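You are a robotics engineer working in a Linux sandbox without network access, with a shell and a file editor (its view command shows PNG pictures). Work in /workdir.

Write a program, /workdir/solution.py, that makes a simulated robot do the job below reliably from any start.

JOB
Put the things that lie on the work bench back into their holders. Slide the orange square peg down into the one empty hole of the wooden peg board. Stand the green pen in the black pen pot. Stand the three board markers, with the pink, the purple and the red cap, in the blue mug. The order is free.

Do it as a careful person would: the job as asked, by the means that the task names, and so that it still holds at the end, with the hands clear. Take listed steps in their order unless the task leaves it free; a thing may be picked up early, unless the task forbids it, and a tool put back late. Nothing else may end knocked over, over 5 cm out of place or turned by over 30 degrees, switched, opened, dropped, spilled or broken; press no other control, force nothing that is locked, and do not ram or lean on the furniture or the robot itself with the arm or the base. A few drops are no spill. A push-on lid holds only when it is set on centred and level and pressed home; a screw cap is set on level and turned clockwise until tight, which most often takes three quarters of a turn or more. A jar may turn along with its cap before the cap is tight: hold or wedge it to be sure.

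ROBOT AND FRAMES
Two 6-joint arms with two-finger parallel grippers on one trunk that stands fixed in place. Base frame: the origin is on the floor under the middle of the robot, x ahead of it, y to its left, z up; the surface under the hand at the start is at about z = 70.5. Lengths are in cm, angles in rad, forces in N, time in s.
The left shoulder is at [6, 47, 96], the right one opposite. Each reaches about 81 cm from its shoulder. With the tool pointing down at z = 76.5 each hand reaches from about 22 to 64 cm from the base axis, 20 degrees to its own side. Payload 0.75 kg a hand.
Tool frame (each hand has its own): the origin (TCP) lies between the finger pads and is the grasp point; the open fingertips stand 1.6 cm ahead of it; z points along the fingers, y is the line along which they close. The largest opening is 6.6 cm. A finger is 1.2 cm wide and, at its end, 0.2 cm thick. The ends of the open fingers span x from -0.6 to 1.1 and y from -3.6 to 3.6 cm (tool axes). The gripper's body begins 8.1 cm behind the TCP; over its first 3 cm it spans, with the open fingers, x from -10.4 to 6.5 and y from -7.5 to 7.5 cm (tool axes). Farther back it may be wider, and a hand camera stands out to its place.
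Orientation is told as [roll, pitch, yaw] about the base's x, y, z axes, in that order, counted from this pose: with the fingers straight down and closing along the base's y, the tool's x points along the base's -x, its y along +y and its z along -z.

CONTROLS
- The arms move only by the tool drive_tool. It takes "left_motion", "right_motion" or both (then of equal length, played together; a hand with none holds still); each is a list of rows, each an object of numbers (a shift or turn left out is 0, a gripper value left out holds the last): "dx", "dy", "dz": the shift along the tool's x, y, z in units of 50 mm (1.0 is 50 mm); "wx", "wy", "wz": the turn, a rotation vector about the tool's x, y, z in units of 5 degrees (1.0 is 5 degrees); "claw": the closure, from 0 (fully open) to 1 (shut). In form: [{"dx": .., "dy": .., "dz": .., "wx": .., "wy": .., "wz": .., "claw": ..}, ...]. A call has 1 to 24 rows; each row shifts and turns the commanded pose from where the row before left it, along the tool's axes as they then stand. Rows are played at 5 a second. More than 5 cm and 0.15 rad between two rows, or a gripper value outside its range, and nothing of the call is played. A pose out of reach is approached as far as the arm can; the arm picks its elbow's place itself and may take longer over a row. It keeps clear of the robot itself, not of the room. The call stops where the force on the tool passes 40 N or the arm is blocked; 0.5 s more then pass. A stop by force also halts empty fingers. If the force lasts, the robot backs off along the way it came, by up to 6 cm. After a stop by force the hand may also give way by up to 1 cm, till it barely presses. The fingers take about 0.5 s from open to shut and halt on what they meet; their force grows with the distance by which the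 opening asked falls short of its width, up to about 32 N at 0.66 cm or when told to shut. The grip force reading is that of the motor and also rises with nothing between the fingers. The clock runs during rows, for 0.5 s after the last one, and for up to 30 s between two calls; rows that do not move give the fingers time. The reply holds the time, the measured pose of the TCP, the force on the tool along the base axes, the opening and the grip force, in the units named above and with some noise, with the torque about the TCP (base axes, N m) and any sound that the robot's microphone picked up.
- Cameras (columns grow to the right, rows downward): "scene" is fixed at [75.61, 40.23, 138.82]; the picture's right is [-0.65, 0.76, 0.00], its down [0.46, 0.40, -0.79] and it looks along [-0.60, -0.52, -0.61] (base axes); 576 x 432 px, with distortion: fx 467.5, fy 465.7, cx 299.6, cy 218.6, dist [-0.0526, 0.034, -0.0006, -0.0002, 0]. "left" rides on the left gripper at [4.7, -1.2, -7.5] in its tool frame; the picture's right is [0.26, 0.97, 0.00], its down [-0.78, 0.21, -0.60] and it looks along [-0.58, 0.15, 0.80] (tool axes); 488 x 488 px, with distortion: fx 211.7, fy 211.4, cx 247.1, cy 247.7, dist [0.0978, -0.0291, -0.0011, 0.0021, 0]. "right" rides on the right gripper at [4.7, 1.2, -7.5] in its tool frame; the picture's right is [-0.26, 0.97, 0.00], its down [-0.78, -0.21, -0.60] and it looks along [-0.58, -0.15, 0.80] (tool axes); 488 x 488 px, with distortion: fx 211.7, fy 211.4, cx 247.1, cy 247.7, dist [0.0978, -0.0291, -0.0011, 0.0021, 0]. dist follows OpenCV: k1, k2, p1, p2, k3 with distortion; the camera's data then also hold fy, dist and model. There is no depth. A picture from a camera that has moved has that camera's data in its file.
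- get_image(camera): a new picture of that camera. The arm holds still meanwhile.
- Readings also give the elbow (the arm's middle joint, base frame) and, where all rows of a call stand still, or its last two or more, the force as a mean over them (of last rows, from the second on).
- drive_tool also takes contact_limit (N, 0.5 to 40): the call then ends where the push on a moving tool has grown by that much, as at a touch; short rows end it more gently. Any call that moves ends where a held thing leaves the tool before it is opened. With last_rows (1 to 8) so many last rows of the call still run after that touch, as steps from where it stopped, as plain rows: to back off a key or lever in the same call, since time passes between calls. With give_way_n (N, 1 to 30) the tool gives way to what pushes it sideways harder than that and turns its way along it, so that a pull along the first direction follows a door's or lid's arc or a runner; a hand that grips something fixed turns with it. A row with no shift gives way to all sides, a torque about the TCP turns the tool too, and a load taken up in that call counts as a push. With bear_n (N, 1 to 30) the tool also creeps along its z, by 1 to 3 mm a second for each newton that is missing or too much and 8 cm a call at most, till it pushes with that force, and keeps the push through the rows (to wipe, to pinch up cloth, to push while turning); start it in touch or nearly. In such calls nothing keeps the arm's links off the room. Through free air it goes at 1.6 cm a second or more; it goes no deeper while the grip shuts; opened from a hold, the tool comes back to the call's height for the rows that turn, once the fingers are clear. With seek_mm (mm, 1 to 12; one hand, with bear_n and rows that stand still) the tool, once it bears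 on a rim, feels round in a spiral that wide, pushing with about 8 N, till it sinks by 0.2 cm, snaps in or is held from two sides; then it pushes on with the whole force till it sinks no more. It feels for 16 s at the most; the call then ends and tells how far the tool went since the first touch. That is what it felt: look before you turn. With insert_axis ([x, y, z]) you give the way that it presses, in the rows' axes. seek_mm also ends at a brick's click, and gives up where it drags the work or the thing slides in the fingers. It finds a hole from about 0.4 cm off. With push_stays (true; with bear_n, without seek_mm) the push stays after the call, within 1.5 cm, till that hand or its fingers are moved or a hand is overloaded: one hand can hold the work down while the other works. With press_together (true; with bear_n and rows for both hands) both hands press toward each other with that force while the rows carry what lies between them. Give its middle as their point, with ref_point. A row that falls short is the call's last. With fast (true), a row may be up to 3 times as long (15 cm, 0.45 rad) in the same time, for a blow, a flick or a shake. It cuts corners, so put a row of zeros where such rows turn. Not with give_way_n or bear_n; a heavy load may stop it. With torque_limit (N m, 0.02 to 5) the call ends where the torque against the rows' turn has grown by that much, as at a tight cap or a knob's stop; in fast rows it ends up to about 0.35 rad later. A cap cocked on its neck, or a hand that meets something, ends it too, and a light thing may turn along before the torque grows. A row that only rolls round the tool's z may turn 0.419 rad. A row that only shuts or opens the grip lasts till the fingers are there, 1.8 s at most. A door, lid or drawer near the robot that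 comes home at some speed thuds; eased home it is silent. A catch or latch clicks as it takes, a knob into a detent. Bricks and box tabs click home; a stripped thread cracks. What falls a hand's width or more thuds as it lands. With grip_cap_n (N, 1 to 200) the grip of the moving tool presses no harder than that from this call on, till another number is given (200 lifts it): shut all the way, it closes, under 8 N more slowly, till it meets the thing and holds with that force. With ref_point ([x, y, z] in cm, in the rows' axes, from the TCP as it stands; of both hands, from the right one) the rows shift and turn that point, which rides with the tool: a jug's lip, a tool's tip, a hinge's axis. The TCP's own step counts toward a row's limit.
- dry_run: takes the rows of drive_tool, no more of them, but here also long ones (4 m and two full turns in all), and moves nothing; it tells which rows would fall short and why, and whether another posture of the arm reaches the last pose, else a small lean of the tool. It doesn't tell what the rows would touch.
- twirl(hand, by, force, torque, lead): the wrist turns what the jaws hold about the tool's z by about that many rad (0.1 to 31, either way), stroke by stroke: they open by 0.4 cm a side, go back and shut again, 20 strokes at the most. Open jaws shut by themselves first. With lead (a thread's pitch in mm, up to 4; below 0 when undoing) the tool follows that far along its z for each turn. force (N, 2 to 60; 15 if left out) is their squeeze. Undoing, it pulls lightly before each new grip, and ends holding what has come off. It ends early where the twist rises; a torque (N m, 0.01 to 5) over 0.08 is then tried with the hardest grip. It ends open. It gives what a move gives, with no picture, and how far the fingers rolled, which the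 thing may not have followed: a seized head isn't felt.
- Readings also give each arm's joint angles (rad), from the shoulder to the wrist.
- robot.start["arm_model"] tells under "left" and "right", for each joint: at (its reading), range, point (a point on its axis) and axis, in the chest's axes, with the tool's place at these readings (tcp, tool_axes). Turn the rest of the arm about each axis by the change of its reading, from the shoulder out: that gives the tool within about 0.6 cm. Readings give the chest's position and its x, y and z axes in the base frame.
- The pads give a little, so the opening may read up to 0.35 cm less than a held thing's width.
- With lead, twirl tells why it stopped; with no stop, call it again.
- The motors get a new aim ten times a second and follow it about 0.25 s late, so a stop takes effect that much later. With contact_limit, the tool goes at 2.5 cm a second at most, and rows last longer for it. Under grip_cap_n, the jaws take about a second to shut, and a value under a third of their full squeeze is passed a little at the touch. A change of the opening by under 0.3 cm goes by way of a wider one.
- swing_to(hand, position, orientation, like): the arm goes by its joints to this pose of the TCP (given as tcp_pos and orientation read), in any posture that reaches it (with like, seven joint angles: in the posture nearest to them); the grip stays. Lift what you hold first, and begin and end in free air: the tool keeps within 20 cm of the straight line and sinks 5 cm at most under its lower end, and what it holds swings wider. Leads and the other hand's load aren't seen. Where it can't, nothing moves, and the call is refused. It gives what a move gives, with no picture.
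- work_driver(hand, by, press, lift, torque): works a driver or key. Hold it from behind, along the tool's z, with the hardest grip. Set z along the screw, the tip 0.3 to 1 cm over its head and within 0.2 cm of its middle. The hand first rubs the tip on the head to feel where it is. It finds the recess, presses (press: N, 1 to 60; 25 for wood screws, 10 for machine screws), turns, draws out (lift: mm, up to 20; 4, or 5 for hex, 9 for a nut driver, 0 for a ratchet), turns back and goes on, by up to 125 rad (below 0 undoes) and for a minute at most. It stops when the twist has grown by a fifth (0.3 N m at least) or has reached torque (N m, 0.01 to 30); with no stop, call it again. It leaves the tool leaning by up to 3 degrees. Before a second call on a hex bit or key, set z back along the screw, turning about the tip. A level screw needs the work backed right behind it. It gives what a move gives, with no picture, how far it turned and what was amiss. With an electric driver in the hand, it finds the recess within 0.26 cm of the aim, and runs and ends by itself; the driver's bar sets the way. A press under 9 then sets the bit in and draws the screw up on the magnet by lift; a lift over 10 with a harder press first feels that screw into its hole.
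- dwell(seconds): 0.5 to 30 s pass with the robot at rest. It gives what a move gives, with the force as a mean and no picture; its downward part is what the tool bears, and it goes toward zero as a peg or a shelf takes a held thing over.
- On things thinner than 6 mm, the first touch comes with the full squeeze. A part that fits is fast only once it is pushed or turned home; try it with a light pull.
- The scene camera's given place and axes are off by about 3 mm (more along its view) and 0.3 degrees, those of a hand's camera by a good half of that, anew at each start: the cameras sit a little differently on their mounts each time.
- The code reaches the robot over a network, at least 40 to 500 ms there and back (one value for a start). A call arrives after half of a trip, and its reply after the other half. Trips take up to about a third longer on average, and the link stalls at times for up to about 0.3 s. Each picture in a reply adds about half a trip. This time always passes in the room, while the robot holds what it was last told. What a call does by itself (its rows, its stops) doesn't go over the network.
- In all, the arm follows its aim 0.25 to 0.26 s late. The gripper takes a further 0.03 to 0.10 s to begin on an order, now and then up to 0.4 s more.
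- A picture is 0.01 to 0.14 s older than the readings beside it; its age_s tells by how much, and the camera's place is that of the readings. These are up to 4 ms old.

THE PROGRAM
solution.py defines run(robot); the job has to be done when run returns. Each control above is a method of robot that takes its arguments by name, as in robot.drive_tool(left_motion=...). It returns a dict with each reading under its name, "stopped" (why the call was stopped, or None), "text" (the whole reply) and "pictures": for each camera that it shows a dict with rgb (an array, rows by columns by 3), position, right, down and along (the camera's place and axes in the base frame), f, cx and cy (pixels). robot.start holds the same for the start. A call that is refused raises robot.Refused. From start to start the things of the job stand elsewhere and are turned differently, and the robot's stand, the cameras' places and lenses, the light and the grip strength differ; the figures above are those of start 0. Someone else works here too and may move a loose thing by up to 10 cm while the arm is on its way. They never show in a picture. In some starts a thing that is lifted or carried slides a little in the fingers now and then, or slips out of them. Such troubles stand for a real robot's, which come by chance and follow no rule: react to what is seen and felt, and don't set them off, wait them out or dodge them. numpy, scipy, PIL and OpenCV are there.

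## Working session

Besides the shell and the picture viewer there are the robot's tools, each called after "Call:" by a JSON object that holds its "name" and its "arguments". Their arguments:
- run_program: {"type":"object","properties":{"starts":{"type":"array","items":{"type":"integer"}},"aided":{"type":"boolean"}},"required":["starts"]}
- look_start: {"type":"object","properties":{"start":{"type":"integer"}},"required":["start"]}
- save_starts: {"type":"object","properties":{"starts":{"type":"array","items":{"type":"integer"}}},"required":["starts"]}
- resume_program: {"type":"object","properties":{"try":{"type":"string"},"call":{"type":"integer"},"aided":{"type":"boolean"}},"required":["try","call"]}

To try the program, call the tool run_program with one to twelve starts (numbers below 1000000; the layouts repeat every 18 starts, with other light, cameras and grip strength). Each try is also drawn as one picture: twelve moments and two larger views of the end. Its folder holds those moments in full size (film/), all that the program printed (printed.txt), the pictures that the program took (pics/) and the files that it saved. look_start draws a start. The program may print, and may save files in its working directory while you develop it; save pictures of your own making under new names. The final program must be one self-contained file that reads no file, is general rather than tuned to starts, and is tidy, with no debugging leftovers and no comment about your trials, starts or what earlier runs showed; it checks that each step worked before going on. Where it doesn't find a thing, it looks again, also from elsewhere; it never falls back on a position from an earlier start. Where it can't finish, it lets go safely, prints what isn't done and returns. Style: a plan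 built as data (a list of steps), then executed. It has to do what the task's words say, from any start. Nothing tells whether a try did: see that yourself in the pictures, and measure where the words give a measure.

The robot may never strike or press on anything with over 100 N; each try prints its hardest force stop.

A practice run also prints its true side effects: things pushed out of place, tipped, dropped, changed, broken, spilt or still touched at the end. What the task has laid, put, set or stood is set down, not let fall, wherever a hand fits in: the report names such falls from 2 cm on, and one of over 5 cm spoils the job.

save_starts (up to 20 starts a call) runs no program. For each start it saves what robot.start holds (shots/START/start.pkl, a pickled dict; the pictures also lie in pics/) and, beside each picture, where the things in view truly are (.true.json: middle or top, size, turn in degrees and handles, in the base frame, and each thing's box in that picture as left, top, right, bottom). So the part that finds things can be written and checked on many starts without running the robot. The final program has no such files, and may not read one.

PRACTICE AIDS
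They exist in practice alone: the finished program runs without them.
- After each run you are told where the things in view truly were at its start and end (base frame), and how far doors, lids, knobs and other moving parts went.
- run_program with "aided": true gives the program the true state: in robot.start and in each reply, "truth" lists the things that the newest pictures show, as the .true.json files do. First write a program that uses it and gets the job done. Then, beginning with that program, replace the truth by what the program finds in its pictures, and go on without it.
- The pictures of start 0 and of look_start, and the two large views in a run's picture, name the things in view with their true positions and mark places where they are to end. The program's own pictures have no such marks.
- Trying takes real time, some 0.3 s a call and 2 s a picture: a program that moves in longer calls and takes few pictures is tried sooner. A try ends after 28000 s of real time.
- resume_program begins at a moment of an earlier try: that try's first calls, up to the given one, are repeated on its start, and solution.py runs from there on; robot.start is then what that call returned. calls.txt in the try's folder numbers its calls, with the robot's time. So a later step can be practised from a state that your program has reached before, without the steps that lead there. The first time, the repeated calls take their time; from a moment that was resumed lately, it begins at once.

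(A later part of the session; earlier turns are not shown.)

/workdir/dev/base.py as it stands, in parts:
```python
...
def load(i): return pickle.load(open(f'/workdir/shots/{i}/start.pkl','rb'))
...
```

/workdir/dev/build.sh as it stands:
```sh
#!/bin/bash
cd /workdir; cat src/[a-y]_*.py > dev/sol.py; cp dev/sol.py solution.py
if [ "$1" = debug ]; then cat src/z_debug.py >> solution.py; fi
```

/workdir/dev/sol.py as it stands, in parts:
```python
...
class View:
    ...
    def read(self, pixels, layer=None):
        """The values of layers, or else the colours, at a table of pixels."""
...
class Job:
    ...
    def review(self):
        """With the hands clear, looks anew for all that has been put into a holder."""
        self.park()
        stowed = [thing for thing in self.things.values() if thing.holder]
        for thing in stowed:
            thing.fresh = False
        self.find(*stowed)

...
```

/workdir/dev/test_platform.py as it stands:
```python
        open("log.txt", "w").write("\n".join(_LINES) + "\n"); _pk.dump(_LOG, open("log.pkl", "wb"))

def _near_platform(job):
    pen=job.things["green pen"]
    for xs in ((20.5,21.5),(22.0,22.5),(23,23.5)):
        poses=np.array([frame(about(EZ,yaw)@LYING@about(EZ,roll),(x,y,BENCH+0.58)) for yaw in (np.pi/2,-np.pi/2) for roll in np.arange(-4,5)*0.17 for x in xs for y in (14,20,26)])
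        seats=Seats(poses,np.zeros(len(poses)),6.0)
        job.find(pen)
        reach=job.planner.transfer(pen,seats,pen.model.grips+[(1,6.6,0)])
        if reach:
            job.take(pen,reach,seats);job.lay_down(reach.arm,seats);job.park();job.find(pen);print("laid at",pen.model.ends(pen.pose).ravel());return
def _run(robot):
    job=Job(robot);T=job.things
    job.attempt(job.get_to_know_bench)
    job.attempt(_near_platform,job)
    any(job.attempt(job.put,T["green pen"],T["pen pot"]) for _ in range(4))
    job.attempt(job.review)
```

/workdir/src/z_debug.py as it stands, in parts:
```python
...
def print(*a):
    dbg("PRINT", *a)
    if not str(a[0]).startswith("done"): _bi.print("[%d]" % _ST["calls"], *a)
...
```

Call:
{"name": "run_program", "arguments": {"starts": [4,7,12], "aided": true}}

```text
start 4: the program ran to its end; ended at 402 s after 132 calls; force stops 0; side effects: none; picture: runs/020_start4/film.png
truly, at the start (base frame, cm): square peg middle [34.4, 13.0, 74.2], turned -73.0 degrees; left peg hole top [52.0, 1.5, 71.3], turned -90.0 degrees; pen middle [29.2, 13.7, 71.0], turned 105.0 degrees; pen pot middle [46.1, 14.7, 75.4], turned 63.0 degrees; board marker middle [31.9, -15.1, 71.4], turned -90.0 degrees; mug middle [52.3, -25.0, 75.2], turned -34.0 degrees; board marker middle [29.6, 0.9, 71.4], turned -90.0 degrees; board marker middle [38.6, -1.1, 71.4], turned -90.0 degrees; marker cap middle [35.5, 0.9, 71.4], turned -90.0 degrees; kitchen scale tare button middle [46.4, 31.5, 72.4], slid to -0.0 (shut 0.0, open 0.2); marker cap middle [44.5, -1.1, 71.4], turned -90.0 degrees; marker cap middle [37.8, -15.1, 71.4], turned -90.0 degrees; square peg middle [52.0, -4.0, 75.0], turned -90.0 degrees; square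 peg middle [52.0, -9.5, 75.0], turned -90.0 degrees; peg board middle [52.0, -4.0, 72.2], turned -90.0 degrees
truly, at the end (base frame, cm): square peg middle [34.4, 13.0, 74.2], turned -73.0 degrees; left peg hole top [52.0, 1.5, 71.3], turned -90.0 degrees; pen middle [46.7, 14.8, 76.7], turned -148.0 degrees; pen pot middle [46.1, 14.7, 75.4], turned 63.0 degrees; board marker middle [31.9, -15.1, 71.4], turned -90.0 degrees; mug middle [52.3, -25.0, 75.2], turned -34.0 degrees; board marker middle [29.6, 0.9, 71.4], turned -90.0 degrees; board marker middle [38.6, -1.1, 71.4], turned -90.0 degrees; marker cap middle [37.8, -15.1, 71.4], turned -90.0 degrees
truly, parts that move: kitchen scale tare button slides from 0 (shut) to 2 (open) mm: -0 at the start, -0 to -0 on the way, -0 at the end
[56] laid at [20.85 33.03 71.   21.56 18.85 71.  ]
cpu 83

start 7: the program ran to its end; ended at 398 s after 141 calls; force stops 0; side effects: none; picture: runs/020_start7/film.png
truly, at the start (base frame, cm): square peg middle [35.1, 11.6, 74.2], turned 160.0 degrees; left peg hole top [52.0, 1.5, 71.3], turned -90.0 degrees; pen middle [27.0, 23.1, 71.0], turned -32.0 degrees; pen pot middle [43.6, 13.2, 75.4], turned -111.0 degrees; board marker middle [31.9, -15.1, 71.4], turned -90.0 degrees; mug middle [50.1, -23.1, 75.2], turned 149.0 degrees; board marker middle [29.6, 0.9, 71.4], turned -90.0 degrees; board marker middle [38.6, -1.1, 71.4], turned -90.0 degrees; marker cap middle [37.8, -15.1, 71.4], turned -90.0 degrees; marker cap middle [35.5, 0.9, 71.4], turned -90.0 degrees; square peg middle [52.0, -9.5, 75.0], turned -90.0 degrees; square peg middle [52.0, -4.0, 75.0], turned -90.0 degrees; kitchen scale tare button middle [46.4,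 31.5, 72.4], slid to -0.0 (shut 0.0, open 0.2); marker cap middle [44.5, -1.1, 71.4], turned -90.0 degrees; peg board middle [52.0, -4.0, 72.2], turned -90.0 degrees; kitchen scale middle [55.0, 37.0, 71.4], turned -90.0 degrees
truly, at the end (base frame, cm): square peg middle [35.1, 11.6, 74.2], turned 160.0 degrees; left peg hole top [52.0, 1.5, 71.3], turned -90.0 degrees; pen middle [42.3, 10.8, 77.8], turned 68.0 degrees; pen pot middle [43.6, 13.2, 75.4], turned -111.0 degrees; board marker middle [31.9, -15.1, 71.4], turned -90.0 degrees; mug middle [50.1, -23.1, 75.2], turned 149.0 degrees; board marker middle [29.6, 0.9, 71.4], turned -90.0 degrees; board marker middle [38.6, -1.1, 71.4], turned -90.0 degrees; marker cap middle [35.5, 0.9, 71.4], turned -90.0 degrees; marker cap middle [44.5, -1.1, 71.4], turned -90.0 degrees; square peg middle [52.0, -4.0, 75.0], turned -90.0 degrees; peg board middle [52.0, -4.0, 72.2], turned -90.0 degrees; kitchen scale tare button middle [46.4, 31.5, 72.4], slid to -0.0 (shut 0.0, open 0.2); square peg middle [52.0, -9.5, 75.0], turned -90.0 degrees; marker cap middle [37.8, -15.1, 71.4], turned -90.0 degrees; kitchen scale middle [55.0, 37.0, 71.4], turned -90.0 degrees
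truly, parts that move: kitchen scale tare button slides from 0 (shut) to 2 (open) mm: -0 at the start, -0 to -0 on the way, -0 at the end
[53] laid at [21.23 18.84 71.   20.46 33.02 71.  ]
[97] trouble: the left arm stopped: stopped in row 10 (left hand): the held thing left the tool; the commanded pose is now the measured one
cpu 82

start 12: the program ran to its end; ended at 266 s after 68 calls; force stops 0; side effects: none; picture: runs/020_start12/film.png
truly, at the start (base frame, cm): square peg middle [48.4, 15.6, 74.2], turned -149.0 degrees; left peg hole top [57.0, 6.5, 71.3], turned -90.0 degrees; pen middle [38.0, 17.6, 71.0], turned 179.0 degrees; pen pot middle [51.6, 24.9, 75.4], turned 6.0 degrees; board marker middle [36.9, -10.1, 71.4], turned -90.0 degrees; mug middle [48.6, -26.2, 75.2], turned 119.0 degrees; board marker middle [34.6, 5.9, 71.4], turned -90.0 degrees; board marker middle [43.6, 3.9, 71.4], turned -90.0 degrees; marker cap middle [42.8, -10.1, 71.4], turned -90.0 degrees; marker cap middle [40.5, 5.9, 71.4], turned -90.0 degrees; kitchen scale tare button middle [51.4, 36.5, 72.4], slid to -0.0 (shut 0.0, open 0.2); square peg middle [57.0, -4.5, 75.0], turned -90.0 degrees; marker cap middle [49.5, 3.9, 71.4], turned -90.0 degrees; square peg middle [57.0, 1.0, 75.0], turned -90.0 degrees; peg board middle [57.0, 1.0, 72.2], turned -90.0 degrees; kitchen scale middle [60.0, 42.0, 71.4], turned -90.0 degrees
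truly, at the end (base frame, cm): square peg middle [48.4, 15.6, 74.2], turned -149.0 degrees; left peg hole top [57.0, 6.5, 71.3], turned -90.0 degrees; pen middle [20.4, 14.1, 71.0], turned 93.0 degrees; pen pot middle [51.6, 24.9, 75.4], turned 6.0 degrees; board marker middle [36.9, -10.1, 71.4], turned -90.0 degrees; mug middle [48.6, -26.2, 75.2], turned 119.0 degrees; board marker middle [34.6, 5.9, 71.4], turned -90.0 degrees; board marker middle [43.6, 3.9, 71.4], turned -90.0 degrees
truly, parts that move: kitchen scale tare button slides from 0 (shut) to 2 (open) mm: -0 at the start, -0 to -0 on the way, -0 at the end
[55] laid at [20.41 21.19 71.   20.54  6.99 71.  ]
[58] trouble: no hand can bring the green pen to the pen pot
[61] trouble: no hand can bring the green pen to the pen pot
[64] trouble: no hand can bring the green pen to the pen pot
[67] trouble: no hand can bring the green pen to the pen pot
cpu 141
```

```bash
cd /workdir; dev/build.sh debug
cat > dev/sumry.py <<'E'
import sys,re,glob,pickle,numpy as np
# per run: troubles, timing and end truth check
for d in sorted(glob.glob('/workdir/runs/%s*'%sys.argv[1])):
    t=open(d+'/log.txt').read();L=pickle.load(open(d+'/log.pkl','rb'))
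    print(d.split('/')[-1],len(L),'looks;','widths',re.findall(r'took width (\S+)',t),'feet z',re.findall(r'LET GO foot \[ *\S+ +\S+ +([\d.]+)',t))
    for m in re.findall(r'\[ *(\d+) +[\d.]+\] (RAISE .*|PRINT NOT.*)',t): print('    ',m[0],m[1][:110])
E
```

```text
(no output)
```

Call:
{"name": "run_program", "arguments": {"starts": [199,200,213,214,215,216,217,218], "aided": true}}

```text
start 199: the program ran to its end; ended at 918 s after 301 calls; force stops 0; side effects: none; picture: runs/021_start199/film.png
truly, at the start (base frame, cm): square peg middle [45.2, 8.5, 74.2], turned 62.0 degrees; left peg hole top [52.0, 6.5, 71.3], turned -90.0 degrees; pen middle [31.8, 16.2, 71.0], turned 93.0 degrees; pen pot middle [44.7, 18.0, 75.4], turned 111.0 degrees; board marker middle [31.9, -10.1, 71.4], turned -90.0 degrees; mug middle [46.6, -25.8, 75.2], turned 38.0 degrees; board marker middle [29.6, 5.9, 71.4], turned -90.0 degrees; board marker middle [38.6, 3.9, 71.4], turned -90.0 degrees; marker cap middle [35.5, 5.9, 71.4], turned -90.0 degrees; marker cap middle [44.5, 3.9, 71.4], turned -90.0 degrees; marker cap middle [37.8, -10.1, 71.4], turned -90.0 degrees; square peg middle [52.0, 1.0, 75.0], turned -90.0 degrees; peg board middle [52.0, 1.0, 72.2], turned -90.0 degrees; square peg middle [52.0, -4.5, 75.0], turned -90.0 degrees
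truly, at the end (base frame, cm): square peg middle [51.7, 6.9, 75.0], turned 90.0 degrees; left peg hole top [51.8, 6.8, 71.3], turned -90.0 degrees; pen middle [46.1, 15.8, 77.9], turned 123.0 degrees; pen pot middle [44.7, 18.0, 75.4], turned 111.0 degrees; board marker middle [45.0, -29.3, 79.1], turned -2.0 degrees; mug middle [46.6, -25.8, 75.2], turned 38.0 degrees; board marker middle [45.3, -25.3, 79.2], turned -164.0 degrees; board marker middle [42.7, -27.4, 79.2], turned 150.0 degrees
truly, parts that move: kitchen scale tare button slides from 0 (shut) to 2 (open) mm: -0 at the start, -0 to -0 on the way, -0 at the end
cpu 232

start 200: the program ran to its end; ended at 599 s after 243 calls; force stops 0; side effects: none; picture: runs/021_start200/film.png
truly, at the start (base frame, cm): square peg middle [49.9, 17.9, 74.2], turned 22.0 degrees; left peg hole top [57.0, 16.5, 71.3], turned -90.0 degrees; pen middle [25.8, 27.9, 71.0], turned -13.0 degrees; pen pot middle [44.2, 26.4, 75.4], turned 123.0 degrees; board marker middle [36.9, -0.1, 71.4], turned -90.0 degrees; mug middle [47.4, -17.8, 75.2], turned -165.0 degrees; board marker middle [34.7, 15.9, 71.4], turned -90.0 degrees; board marker middle [43.7, 13.9, 71.4], turned -90.0 degrees; marker cap middle [42.8, -0.1, 71.4], turned -90.0 degrees; marker cap middle [40.5, 15.9, 71.4], turned -90.0 degrees; square peg middle [57.0, 5.5, 75.0], turned -90.0 degrees; marker cap middle [49.5, 13.9, 71.4], turned -90.0 degrees; square peg middle [57.0, 11.0, 75.0], turned -90.0 degrees; peg board middle [57.0, 11.0, 72.2], turned -90.0 degrees; kitchen scale tare button middle [51.4, 46.5, 72.4], slid to -0.0 (shut 0.0, open 0.2)
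truly, at the end (base frame, cm): square peg middle [56.8, 16.4, 75.0], turned 0.0 degrees; left peg hole top [56.9, 16.5, 71.3], turned -90.0 degrees; pen middle [43.7, 26.0, 76.8], turned -124.0 degrees; pen pot middle [44.2, 26.4, 75.4], turned 123.0 degrees; board marker middle [51.5, -17.0, 79.1], turned 153.0 degrees; mug middle [47.4, -17.8, 75.2], turned -165.0 degrees; board marker middle [50.2, -15.5, 78.8], turned 69.0 degrees; board marker middle [47.2, -16.7, 78.6], turned 23.0 degrees
truly, parts that move: kitchen scale tare button slides from 0 (shut) to 2 (open) mm: -0 at the start, -0 to -0 on the way, -0 at the end
cpu 113

start 213: the program ran to its end; ended at 838 s after 297 calls; force stops 0; side effects: none; picture: runs/021_start213/film.png
truly, at the start (base frame, cm): square peg middle [43.6, 10.8, 74.2], turned -2.0 degrees; left peg hole top [52.0, 6.5, 71.3], turned -90.0 degrees; pen middle [27.1, 11.8, 71.0], turned -165.0 degrees; pen pot middle [37.6, 30.4, 75.4], turned -108.0 degrees; board marker middle [31.9, -10.1, 71.4], turned -90.0 degrees; mug middle [41.5, -21.9, 75.2], turned -25.0 degrees; board marker middle [29.6, 5.9, 71.4], turned -90.0 degrees; board marker middle [38.6, 3.9, 71.4], turned -90.0 degrees; marker cap middle [37.8, -10.1, 71.4], turned -90.0 degrees; square peg middle [52.0, -4.5, 75.0], turned -90.0 degrees; square peg middle [52.0, 1.0, 75.0], turned -90.0 degrees; marker cap middle [35.5, 5.9, 71.4], turned -90.0 degrees; marker cap middle [44.5, 3.9, 71.4], turned -90.0 degrees; peg board middle [52.0, 1.0, 72.2], turned -90.0 degrees
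truly, at the end (base frame, cm): square peg middle [51.9, 6.5, 75.0], turned -90.0 degrees; left peg hole top [52.0, 6.5, 71.3], turned -90.0 degrees; pen middle [39.1, 32.6, 77.9], turned -119.0 degrees; pen pot middle [37.6, 30.4, 75.4], turned -108.0 degrees; board marker middle [41.2, -19.1, 79.2], turned 136.0 degrees; mug middle [41.5, -21.9, 75.2], turned -24.0 degrees; board marker middle [39.2, -22.7, 79.2], turned -149.0 degrees; board marker middle [38.6, -20.0, 79.2], turned 46.0 degrees
truly, parts that move: kitchen scale tare button slides from 0 (shut) to 2 (open) mm: -0 at the start, -0 to -0 on the way, -0 at the end
[244] trouble: the left arm stopped: stopped in row 10 (left hand): the held thing left the tool; the commanded pose is now the measured one
cpu 170

start 214: the program ran to its end; ended at 510 s after 237 calls; force stops 0; side effects: none; picture: runs/021_start214/film.png
truly, at the start (base frame, cm): square peg middle [50.6, 14.2, 74.2], turned 130.0 degrees; left peg hole top [57.0, 6.5, 71.3], turned -90.0 degrees; pen middle [26.6, 18.9, 71.0], turned 118.0 degrees; pen pot middle [59.4, 27.1, 75.4], turned 100.0 degrees; board marker middle [36.9, -10.1, 71.4], turned -90.0 degrees; mug middle [52.6, -21.2, 75.2], turned 114.0 degrees; board marker middle [34.7, 5.9, 71.4], turned -90.0 degrees; board marker middle [43.7, 3.9, 71.4], turned -90.0 degrees; marker cap middle [42.8, -10.1, 71.4], turned -90.0 degrees; marker cap middle [40.5, 5.9, 71.4], turned -90.0 degrees; square peg middle [57.0, -4.5, 75.0], turned -90.0 degrees; marker cap middle [49.5, 3.9, 71.4], turned -90.0 degrees; square peg middle [57.0, 1.0, 75.0], turned -90.0 degrees; kitchen scale tare button middle [51.4, 36.5, 72.4], slid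 to -0.0 (shut 0.0, open 0.2); peg board middle [57.0, 1.0, 72.2], turned -90.0 degrees; kitchen scale middle [60.0, 42.0, 71.4], turned -90.0 degrees
truly, at the end (base frame, cm): square peg middle [56.8, 6.4, 75.0], turned 89.0 degrees; left peg hole top [56.8, 6.5, 71.3], turned -89.0 degrees; pen middle [60.7, 29.5, 77.8], turned -108.0 degrees; pen pot middle [59.4, 27.1, 75.4], turned 100.0 degrees; board marker middle [54.7, -20.7, 79.2], turned 172.0 degrees; mug middle [52.6, -21.2, 75.2], turned 114.0 degrees; board marker middle [52.5, -23.9, 79.2], turned 22.0 degrees; board marker middle [51.8, -21.9, 79.2], turned 59.0 degrees
truly, parts that move: kitchen scale tare button slides from 0 (shut) to 2 (open) mm: -0 at the start, -0 to -0 on the way, -0 at the end; dial turns from 0 (shut) to 355 (open) degrees: 0 at the start, 0 to 0 on the way, 0 at the end
cpu 83

start 215: the program ran to its end; ended at 686 s after 251 calls; force stops 0; side effects: none; picture: runs/021_start215/film.png
truly, at the start (base frame, cm): square peg middle [51.7, 13.2, 74.2], turned 157.0 degrees; left peg hole top [62.0, 11.5, 71.3], turned -90.0 degrees; pen middle [27.6, 23.0, 71.0], turned -85.0 degrees; pen pot middle [51.4, 23.5, 75.4], turned -119.0 degrees; board marker middle [41.9, -5.1, 71.4], turned -90.0 degrees; mug middle [50.4, -14.8, 75.2], turned 91.0 degrees; board marker middle [39.6, 10.9, 71.4], turned -90.0 degrees; board marker middle [48.6, 8.9, 71.4], turned -90.0 degrees; marker cap middle [47.8, -5.1, 71.4], turned -90.0 degrees; kitchen scale tare button middle [56.4, 41.5, 72.4], slid to -0.0 (shut 0.0, open 0.2); marker cap middle [45.5, 10.9, 71.4], turned -90.0 degrees; square peg middle [62.0, 0.5, 75.0], turned -90.0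 degrees; marker cap middle [54.5, 8.9, 71.4], turned -90.0 degrees; square peg middle [62.0, 6.0, 75.0], turned -90.0 degrees; kitchen scale middle [65.0, 47.0, 71.4], turned -90.0 degrees; peg board middle [62.0, 6.0, 72.2], turned -90.0 degrees
truly, at the end (base frame, cm): square peg middle [62.0, 11.5, 75.0], turned 179.0 degrees; left peg hole top [62.0, 11.5, 71.3], turned -90.0 degrees; pen middle [51.5, 20.9, 77.8], turned 110.0 degrees; pen pot middle [51.4, 23.5, 75.4], turned -119.0 degrees; board marker middle [51.6, -14.4, 79.2], turned 149.0 degrees; mug middle [50.4, -14.8, 75.2], turned 91.0 degrees; board marker middle [48.9, -17.5, 79.2], turned 45.0 degrees; board marker middle [48.9, -15.7, 79.2], turned 47.0 degrees
truly, parts that move: kitchen scale tare button slides from 0 (shut) to 2 (open) mm: -0 at the start, -0 to -0 on the way, -0 at the end
[29] trouble: the planned grip does not suit the orange peg
cpu 120

start 216: the program ran to its end; ended at 578 s after 237 calls; force stops 0; side effects: none; picture: runs/021_start216/film.png
truly, at the start (base frame, cm): square peg middle [41.6, -5.1, 74.2], turned -45.0 degrees; left peg hole top [52.0, 1.5, 71.3], turned -90.0 degrees; pen middle [30.3, 14.4, 71.0], turned -96.0 degrees; pen pot middle [41.0, 15.5, 75.4], turned -115.0 degrees; board marker middle [31.9, -15.1, 71.4], turned -90.0 degrees; mug middle [33.7, -24.0, 75.2], turned -15.0 degrees; board marker middle [29.6, 0.9, 71.4], turned -90.0 degrees; board marker middle [38.6, -1.1, 71.4], turned -90.0 degrees; marker cap middle [37.8, -15.1, 71.4], turned -90.0 degrees; marker cap middle [35.5, 0.9, 71.4], turned -90.0 degrees; square peg middle [52.0, -9.5, 75.0], turned -90.0 degrees; marker cap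 middle [44.5, -1.1, 71.4], turned -90.0 degrees; square peg middle [52.0, -4.0, 75.0], turned -90.0 degrees
truly, at the end (base frame, cm): square peg middle [51.9, 1.6, 75.0], turned -92.0 degrees; left peg hole top [52.0, 1.5, 71.3], turned -90.0 degrees; pen middle [38.4, 15.8, 77.8], turned 163.0 degrees; pen pot middle [41.0, 15.5, 75.4], turned -115.0 degrees; board marker middle [30.0, -22.9, 77.5], turned 59.0 degrees; mug middle [33.7, -24.0, 75.2], turned -15.0 degrees; board marker middle [31.2, -25.1, 79.2], turned -148.0 degrees; board marker middle [31.4, -21.6, 78.7], turned -140.0 degrees; marker cap middle [28.6, -22.8, 83.2], turned 59.0 degrees; marker cap middle [33.1, -23.6, 73.5], turned -140.0 degrees
truly, parts that move: kitchen scale tare button slides from 0 (shut) to 2 (open) mm: -0 at the start, -0 to -0 on the way, -0 at the end
cpu 107

start 217: the program ran to its end; ended at 656 s after 284 calls; force stops 0; side effects: none; picture: runs/021_start217/film.png
truly, at the start (base frame, cm): square peg middle [45.2, 8.5, 74.2], turned 61.0 degrees; pen middle [31.8, 16.2, 71.0], turned 93.0 degrees; pen pot middle [44.7, 18.0, 75.4], turned 111.0 degrees; board marker middle [31.9, -10.1, 71.4], turned -90.0 degrees; mug middle [46.6, -25.8, 75.2], turned 38.0 degrees; board marker middle [29.7, 5.9, 71.4], turned -90.0 degrees; board marker middle [38.7, 3.9, 71.4], turned -90.0 degrees; marker cap middle [37.8, -10.1, 71.4], turned -90.0 degrees; marker cap middle [35.5, 5.9, 71.4], turned -90.0 degrees; marker cap middle [44.5, 3.9, 71.4], turned -90.0 degrees; square peg middle [52.0, 1.0, 75.0], turned -90.0 degrees; square peg middle [52.0, -4.5, 75.0], turned -90.0 degrees; peg board middle [52.0, 1.0, 72.2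], turned -90.0 degrees; kitchen scale tare button middle [46.4, 36.5, 72.4], slid to -0.0 (shut 0.0, open 0.2); kitchen scale middle [55.0, 42.0, 71.4], turned -90.0 degrees; turntable platter top [75.0, 17.0, 75.3], turned -90.0 degrees
truly, at the end (base frame, cm): square peg middle [51.7, 6.9, 75.0], turned 0.0 degrees; left peg hole top [51.7, 6.8, 71.3], turned -89.0 degrees; pen middle [46.1, 15.7, 77.9], turned 120.0 degrees; pen pot middle [44.7, 18.0, 75.4], turned 111.0 degrees; board marker middle [46.0, -28.4, 78.4], turned 22.0 degrees; mug middle [46.6, -25.8, 75.2], turned 38.0 degrees; board marker middle [47.2, -26.7, 79.2], turned 97.0 degrees; board marker middle [43.7, -27.8, 79.2], turned 89.0 degrees; marker cap middle [43.7, -27.8, 73.3], turned 89.0 degrees; marker cap middle [44.8, -25.5, 73.5], turned 22.0 degrees
truly, parts that move: kitchen scale tare button slides from 0 (shut) to 2 (open) mm: -0 at the start, -0 to -0 on the way, -0 at the end
cpu 118

start 218: the program ran to its end; ended at 670 s after 274 calls; force stops 0; side effects: none; picture: runs/021_start218/film.png
truly, at the start (base frame, cm): square peg middle [49.9, 17.9, 74.2], turned 22.0 degrees; left peg hole top [57.0, 16.5, 71.3], turned -90.0 degrees; pen middle [25.8, 27.9, 71.0], turned -13.0 degrees; pen pot middle [44.2, 26.4, 75.4], turned 123.0 degrees; board marker middle [36.9, -0.1, 71.4], turned -90.0 degrees; mug middle [47.4, -17.8, 75.2], turned -165.0 degrees; board marker middle [34.7, 15.9, 71.4], turned -90.0 degrees; board marker middle [43.7, 13.9, 71.4], turned -90.0 degrees; marker cap middle [42.8, -0.1, 71.4], turned -90.0 degrees; square peg middle [57.0, 5.5, 75.0], turned -90.0 degrees; marker cap middle [40.5,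 15.9, 71.4], turned -90.0 degrees; square peg middle [57.0, 11.0, 75.0], turned -90.0 degrees; marker cap middle [49.5, 13.9, 71.4], turned -90.0 degrees; peg board middle [57.0, 11.0, 72.2], turned -90.0 degrees; kitchen scale tare button middle [51.4, 46.5, 72.4], slid to -0.0 (shut 0.0, open 0.2)
truly, at the end (base frame, cm): square peg middle [57.0, 16.5, 75.0], turned -91.0 degrees; left peg hole top [57.1, 16.5, 71.3], turned -90.0 degrees; pen middle [45.5, 24.2, 77.8], turned -60.0 degrees; pen pot middle [44.2, 26.4, 75.4], turned 123.0 degrees; board marker middle [50.4, -15.2, 79.2], turned 151.0 degrees; mug middle [47.4, -17.8, 75.2], turned -165.0 degrees; board marker middle [47.4, -17.2, 79.2], turned 48.0 degrees; board marker middle [49.1, -19.1, 79.2], turned -167.0 degrees
truly, parts that move: kitchen scale tare button slides from 0 (shut) to 2 (open) mm: -0 at the start, -0 to -0 on the way, -0 at the end
cpu 130
```

```bash
cd /workdir; python dev/sumry.py 021; grep -v "calib" runs/021_start199/log.txt | cut -c1-170 | sed -n '1,60p'
```

```text
021_start199 40 looks; widths ['2.08', '2.1', '1.51', '1.5', '1.51', '1.07'] feet z ['70.55', '71.36', '71.95', '71.68', '71.97', '71.66']
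021_start200 31 looks; widths ['2.1', '1.51', '1.53', '1.5', '0.83'] feet z ['71.42', '71.99', '72.', '72.04', '71.85']
021_start213 37 looks; widths ['2.11', '1.52', '1.53', '1.49', '1.56', '1.15'] feet z ['71.51', '71.97', '71.43', '71.86', '71.97', '71.64']
     244 RAISE the left arm stopped: stopped in row 10 (left hand): the held thing left the tool; the commanded pose is
021_start214 30 looks; widths ['2.1', '1.52', '1.49', '1.49', '1.09'] feet z ['71.49', '71.96', '72.08', '72.03', '71.68']
021_start215 34 looks; widths ['2.08', '1.53', '1.52', '1.54', '1.09'] feet z ['71.3', '71.77', '71.96', '71.88', '71.72']
     29 RAISE the planned grip does not suit the orange peg
021_start216 30 looks; widths ['2.09', '1.7', '1.49', '1.48', '0.84'] feet z ['71.55', '71.85', '71.93', '72.07', '71.78']
021_start217 33 looks; widths ['2.06', '2.07', '1.51', '1.48', '1.49', '1.11'] feet z ['70.52', '71.35', '71.85', '72.06', '72.06', '71.6']
021_start218 33 looks; widths ['2.12', '1.53', '1.55', '1.54', '1.54', '0.85'] feet z ['71.57', '71.91', '71.88', '71.54', '72.02', '71.8']
[  3   3.9] look#0 5.3s peg board at [52.24  0.93 70.5 ]; blue mug at [ 45.29 -27.48  70.5 ]; pen pot at [44.87 17.98 70.5 ]; orange peg at [45.75  8.61 74.25]; green pen
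[ 12  37.5] look#1 7.0s 
[ 23  83.8] look#2 5.7s 
[ 24  83.8] look#3 2.6s 
[ 24  83.8] TAKE orange peg right end-1 d2.4 a35 f-1 cost0.6 at[45.36  8.06 76.66] q[ 0.94  1.05  0.96  0.16  0.53 -0.3 ]
[ 32 126.6] look#4 3.0s pink marker unseen
[ 34 135.4]     nudge mm [ 0.8 -2.5 -3.7] -> [ 1.4 -0.6 -1.7]
[ 35 137.1]     nudge mm [ 1.4 -0.6 -1.7] -> [-1.3 -0.6 -4.2]
[ 36 138.9]     nudge mm [-1.3 -0.6 -4.2] -> [-0.6 -1.1 -3.5]
[ 38 143.1]     nudge mm [0.6 0.  3.3] -> [ 0.6  0.1 -0.6]
[ 39 145.0]     nudge mm [0.6 0.1 4.4] -> [-0.3  0.5  1.4]
[ 40 146.6]     nudge mm [-0.3  0.5  1.4] -> [-0.2  0.9  1.6]
[ 41 148.3]     nudge mm [-0.2  0.9  1.6] -> [-1.1 -0.6 -0.9]
[ 44 152.8] shut to 2.08
[ 45 155.8] took width 2.08
[ 45 155.8] aim right end-1 d2.1 a34 f-1 cost0.6 at[35.28 -4.   76.43] q[ 1.19  0.76  1.58 -0.89  0.75  1.81]
[ 49 165.4] look#5 2.9s HOLD orange peg d[-0.09 -0.1   0.05] [0.4 0.6 0.5]
[ 49 165.4] aim right end-1 d2.1 a35 f-1 cost0.6 at[35.16 -3.92 76.41] q[ 1.2   0.75  1.59 -0.91  0.74  1.82]
[ 55 182.6] LET GO foot [35.87 -4.15 70.55] width 2.08
[ 61 199.6] look#6 2.4s 
[ 61 199.6] TAKE orange peg left end-1 d2.5 a25 f-1 cost0.0 at[35.96 -3.83 76.73] q[ 0.96  0.85  1.3   0.39  0.66 -0.82]
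[ 67 218.0] look#7 4.9s 
[ 70 231.8]     nudge mm [-0.2  1.3  3.1] -> [0.7 0.6 0.1]
[ 73 236.4] shut to 2.1
[ 74 239.5] took width 2.1
[ 74 239.5] aim left end-1 d2.4 a24 f-1 cost0.6 at[51.94  6.4  77.59] q[ 0.82  0.96  1.03 -0.4   0.9   1.05]
[ 78 248.2] look#8 3.9s pink marker unseen; HOLD orange peg d[ 0.11 -0.13 -0.02] [ 0.9  0.3 -0.5]
[ 78 248.2] aim left end-1 d2.5 a25 f-1 cost0.7 at[51.85  6.34 77.62] q[ 0.83  0.97  1.02 -0.41  0.92  1.06]
[ 86 266.0] look#9 4.5s pink marker unseen; purple marker unseen; red marker unseen; HOLD orange peg d[-0.01  0.03  0.13] [-0.6 -0.7 -0.5]
[ 86 266.0] aim left end-1 d2.5 a24 f-1 cost0.6 at[51.91  6.41 77.66] q[ 0.82  0.96  1.03 -0.39  0.91  1.02]
[ 88 276.1]     nudge mm [-1.  -2.   2.6] -> [ 2.9 -3.   2.9]
[ 89 278.0]     nudge mm [ 2.9 -3.   2.9] -> [-0.8  2.3 -1.7]
[ 90 279.7]     nudge mm [-0.8  2.3 -1.7] -> [-0.6  0.3 -1.5]
[ 91 281.4]     nudge mm [-0.6  0.3 -1.5] -> [-1.  -1.5 -1.2]
[ 92 283.0]     nudge mm [-1.  -1.5 -1.2] -> [-1.  -1.6 -0.7]
[ 93 284.7]     nudge mm [-1.  -1.6 -0.7] -> [-0.4 -0.2 -0.5]
[ 94 286.4]     nudge mm [-0.4 -0.2  3. ] -> [0.7 0.3 1.6]
[ 95 288.2]     nudge mm [0.7 0.3 5.1] -> [ 0.4 -1.1  4.7]
[ 96 290.3]     nudge mm [ 0.4 -1.1  9.2] -> [-0.3  0.3  3. ]
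[ 97 292.5]     nudge mm [-0.3  0.3  9. ] -> [-2.1  2.4  2. ]
[ 98 294.6]     nudge mm [-2.1  2.4  8. ] -> [-2.5  3.   0.3]
[ 99 296.5]     nudge mm [-2.5  3.   4.3] -> [-1.9  3.9 -0.4]
[ 99 296.5] LET GO foot [52.02  6.72 71.36] width 2.09
[104 305.2] look#10 4.2s pink marker unseen
[105 305.2] look#11 2.6s pink marker unseen
[109 328.8] look#12 2.2s 
[109 328.8] TAKE pink marker right end+1 d-5.1 a90 f+1 cost0.0 at[ 27.77 -10.43  72.22] q[ 1.05  0.68  1.78 -0.02  0.67  1.01]
[114 344.9] look#13 4.2s 
[116 355.1]     nudge mm [ 0.6 -2.  -1.5] -> [-0.3  0.9 -0.9]
[118 359.7]     nudge mm [-0.4  0.6  4.7] -> [-0.   0.7 -0. ]
[121 364.1] shut to 1.51
[122 367.1] took width 1.51
[122 367.1] aim right end+1 d-5.1 a90 f+1 cost0.0 at[ 46.2  -28.75  84.16] q[ 0.88  0.9   1.54 -1.23  1.67 -0.66]
[126 377.4] look#14 5.1s peg board unseen; HOLD pink marker d[-0.1   0.1  -0.11] [ 0.  -0.1  0. ]
[126 377.4] aim right end+1 d-5.2 a90 f+1 cost0.1 at[ 46.37 -28.51  84.25] q[ 0.88  0.9   1.53 -1.23  1.67 -0.67]
[137 402.3] look#15 5.8s HOLD pink marker d[ 0.05 -0.03 -0.05] [0.  1.1 0.6]
[137 402.3] LET GO foot [ 46.02 -27.46  71.95] width 1.5
[142 418.6] look#16 4.4s peg board unseen; pink marker moved [ 0.19 -0.58 -0.27]
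[143 418.6] look#17 2.7s peg board unseen
[143 418.6] TAKE purple marker right end+1 d-5.1 a90 f+1 cost2.0 at[25.63  5.63 72.22] q[ 1.23  1.06  0.96 -0.02  1.11  1.19]
```

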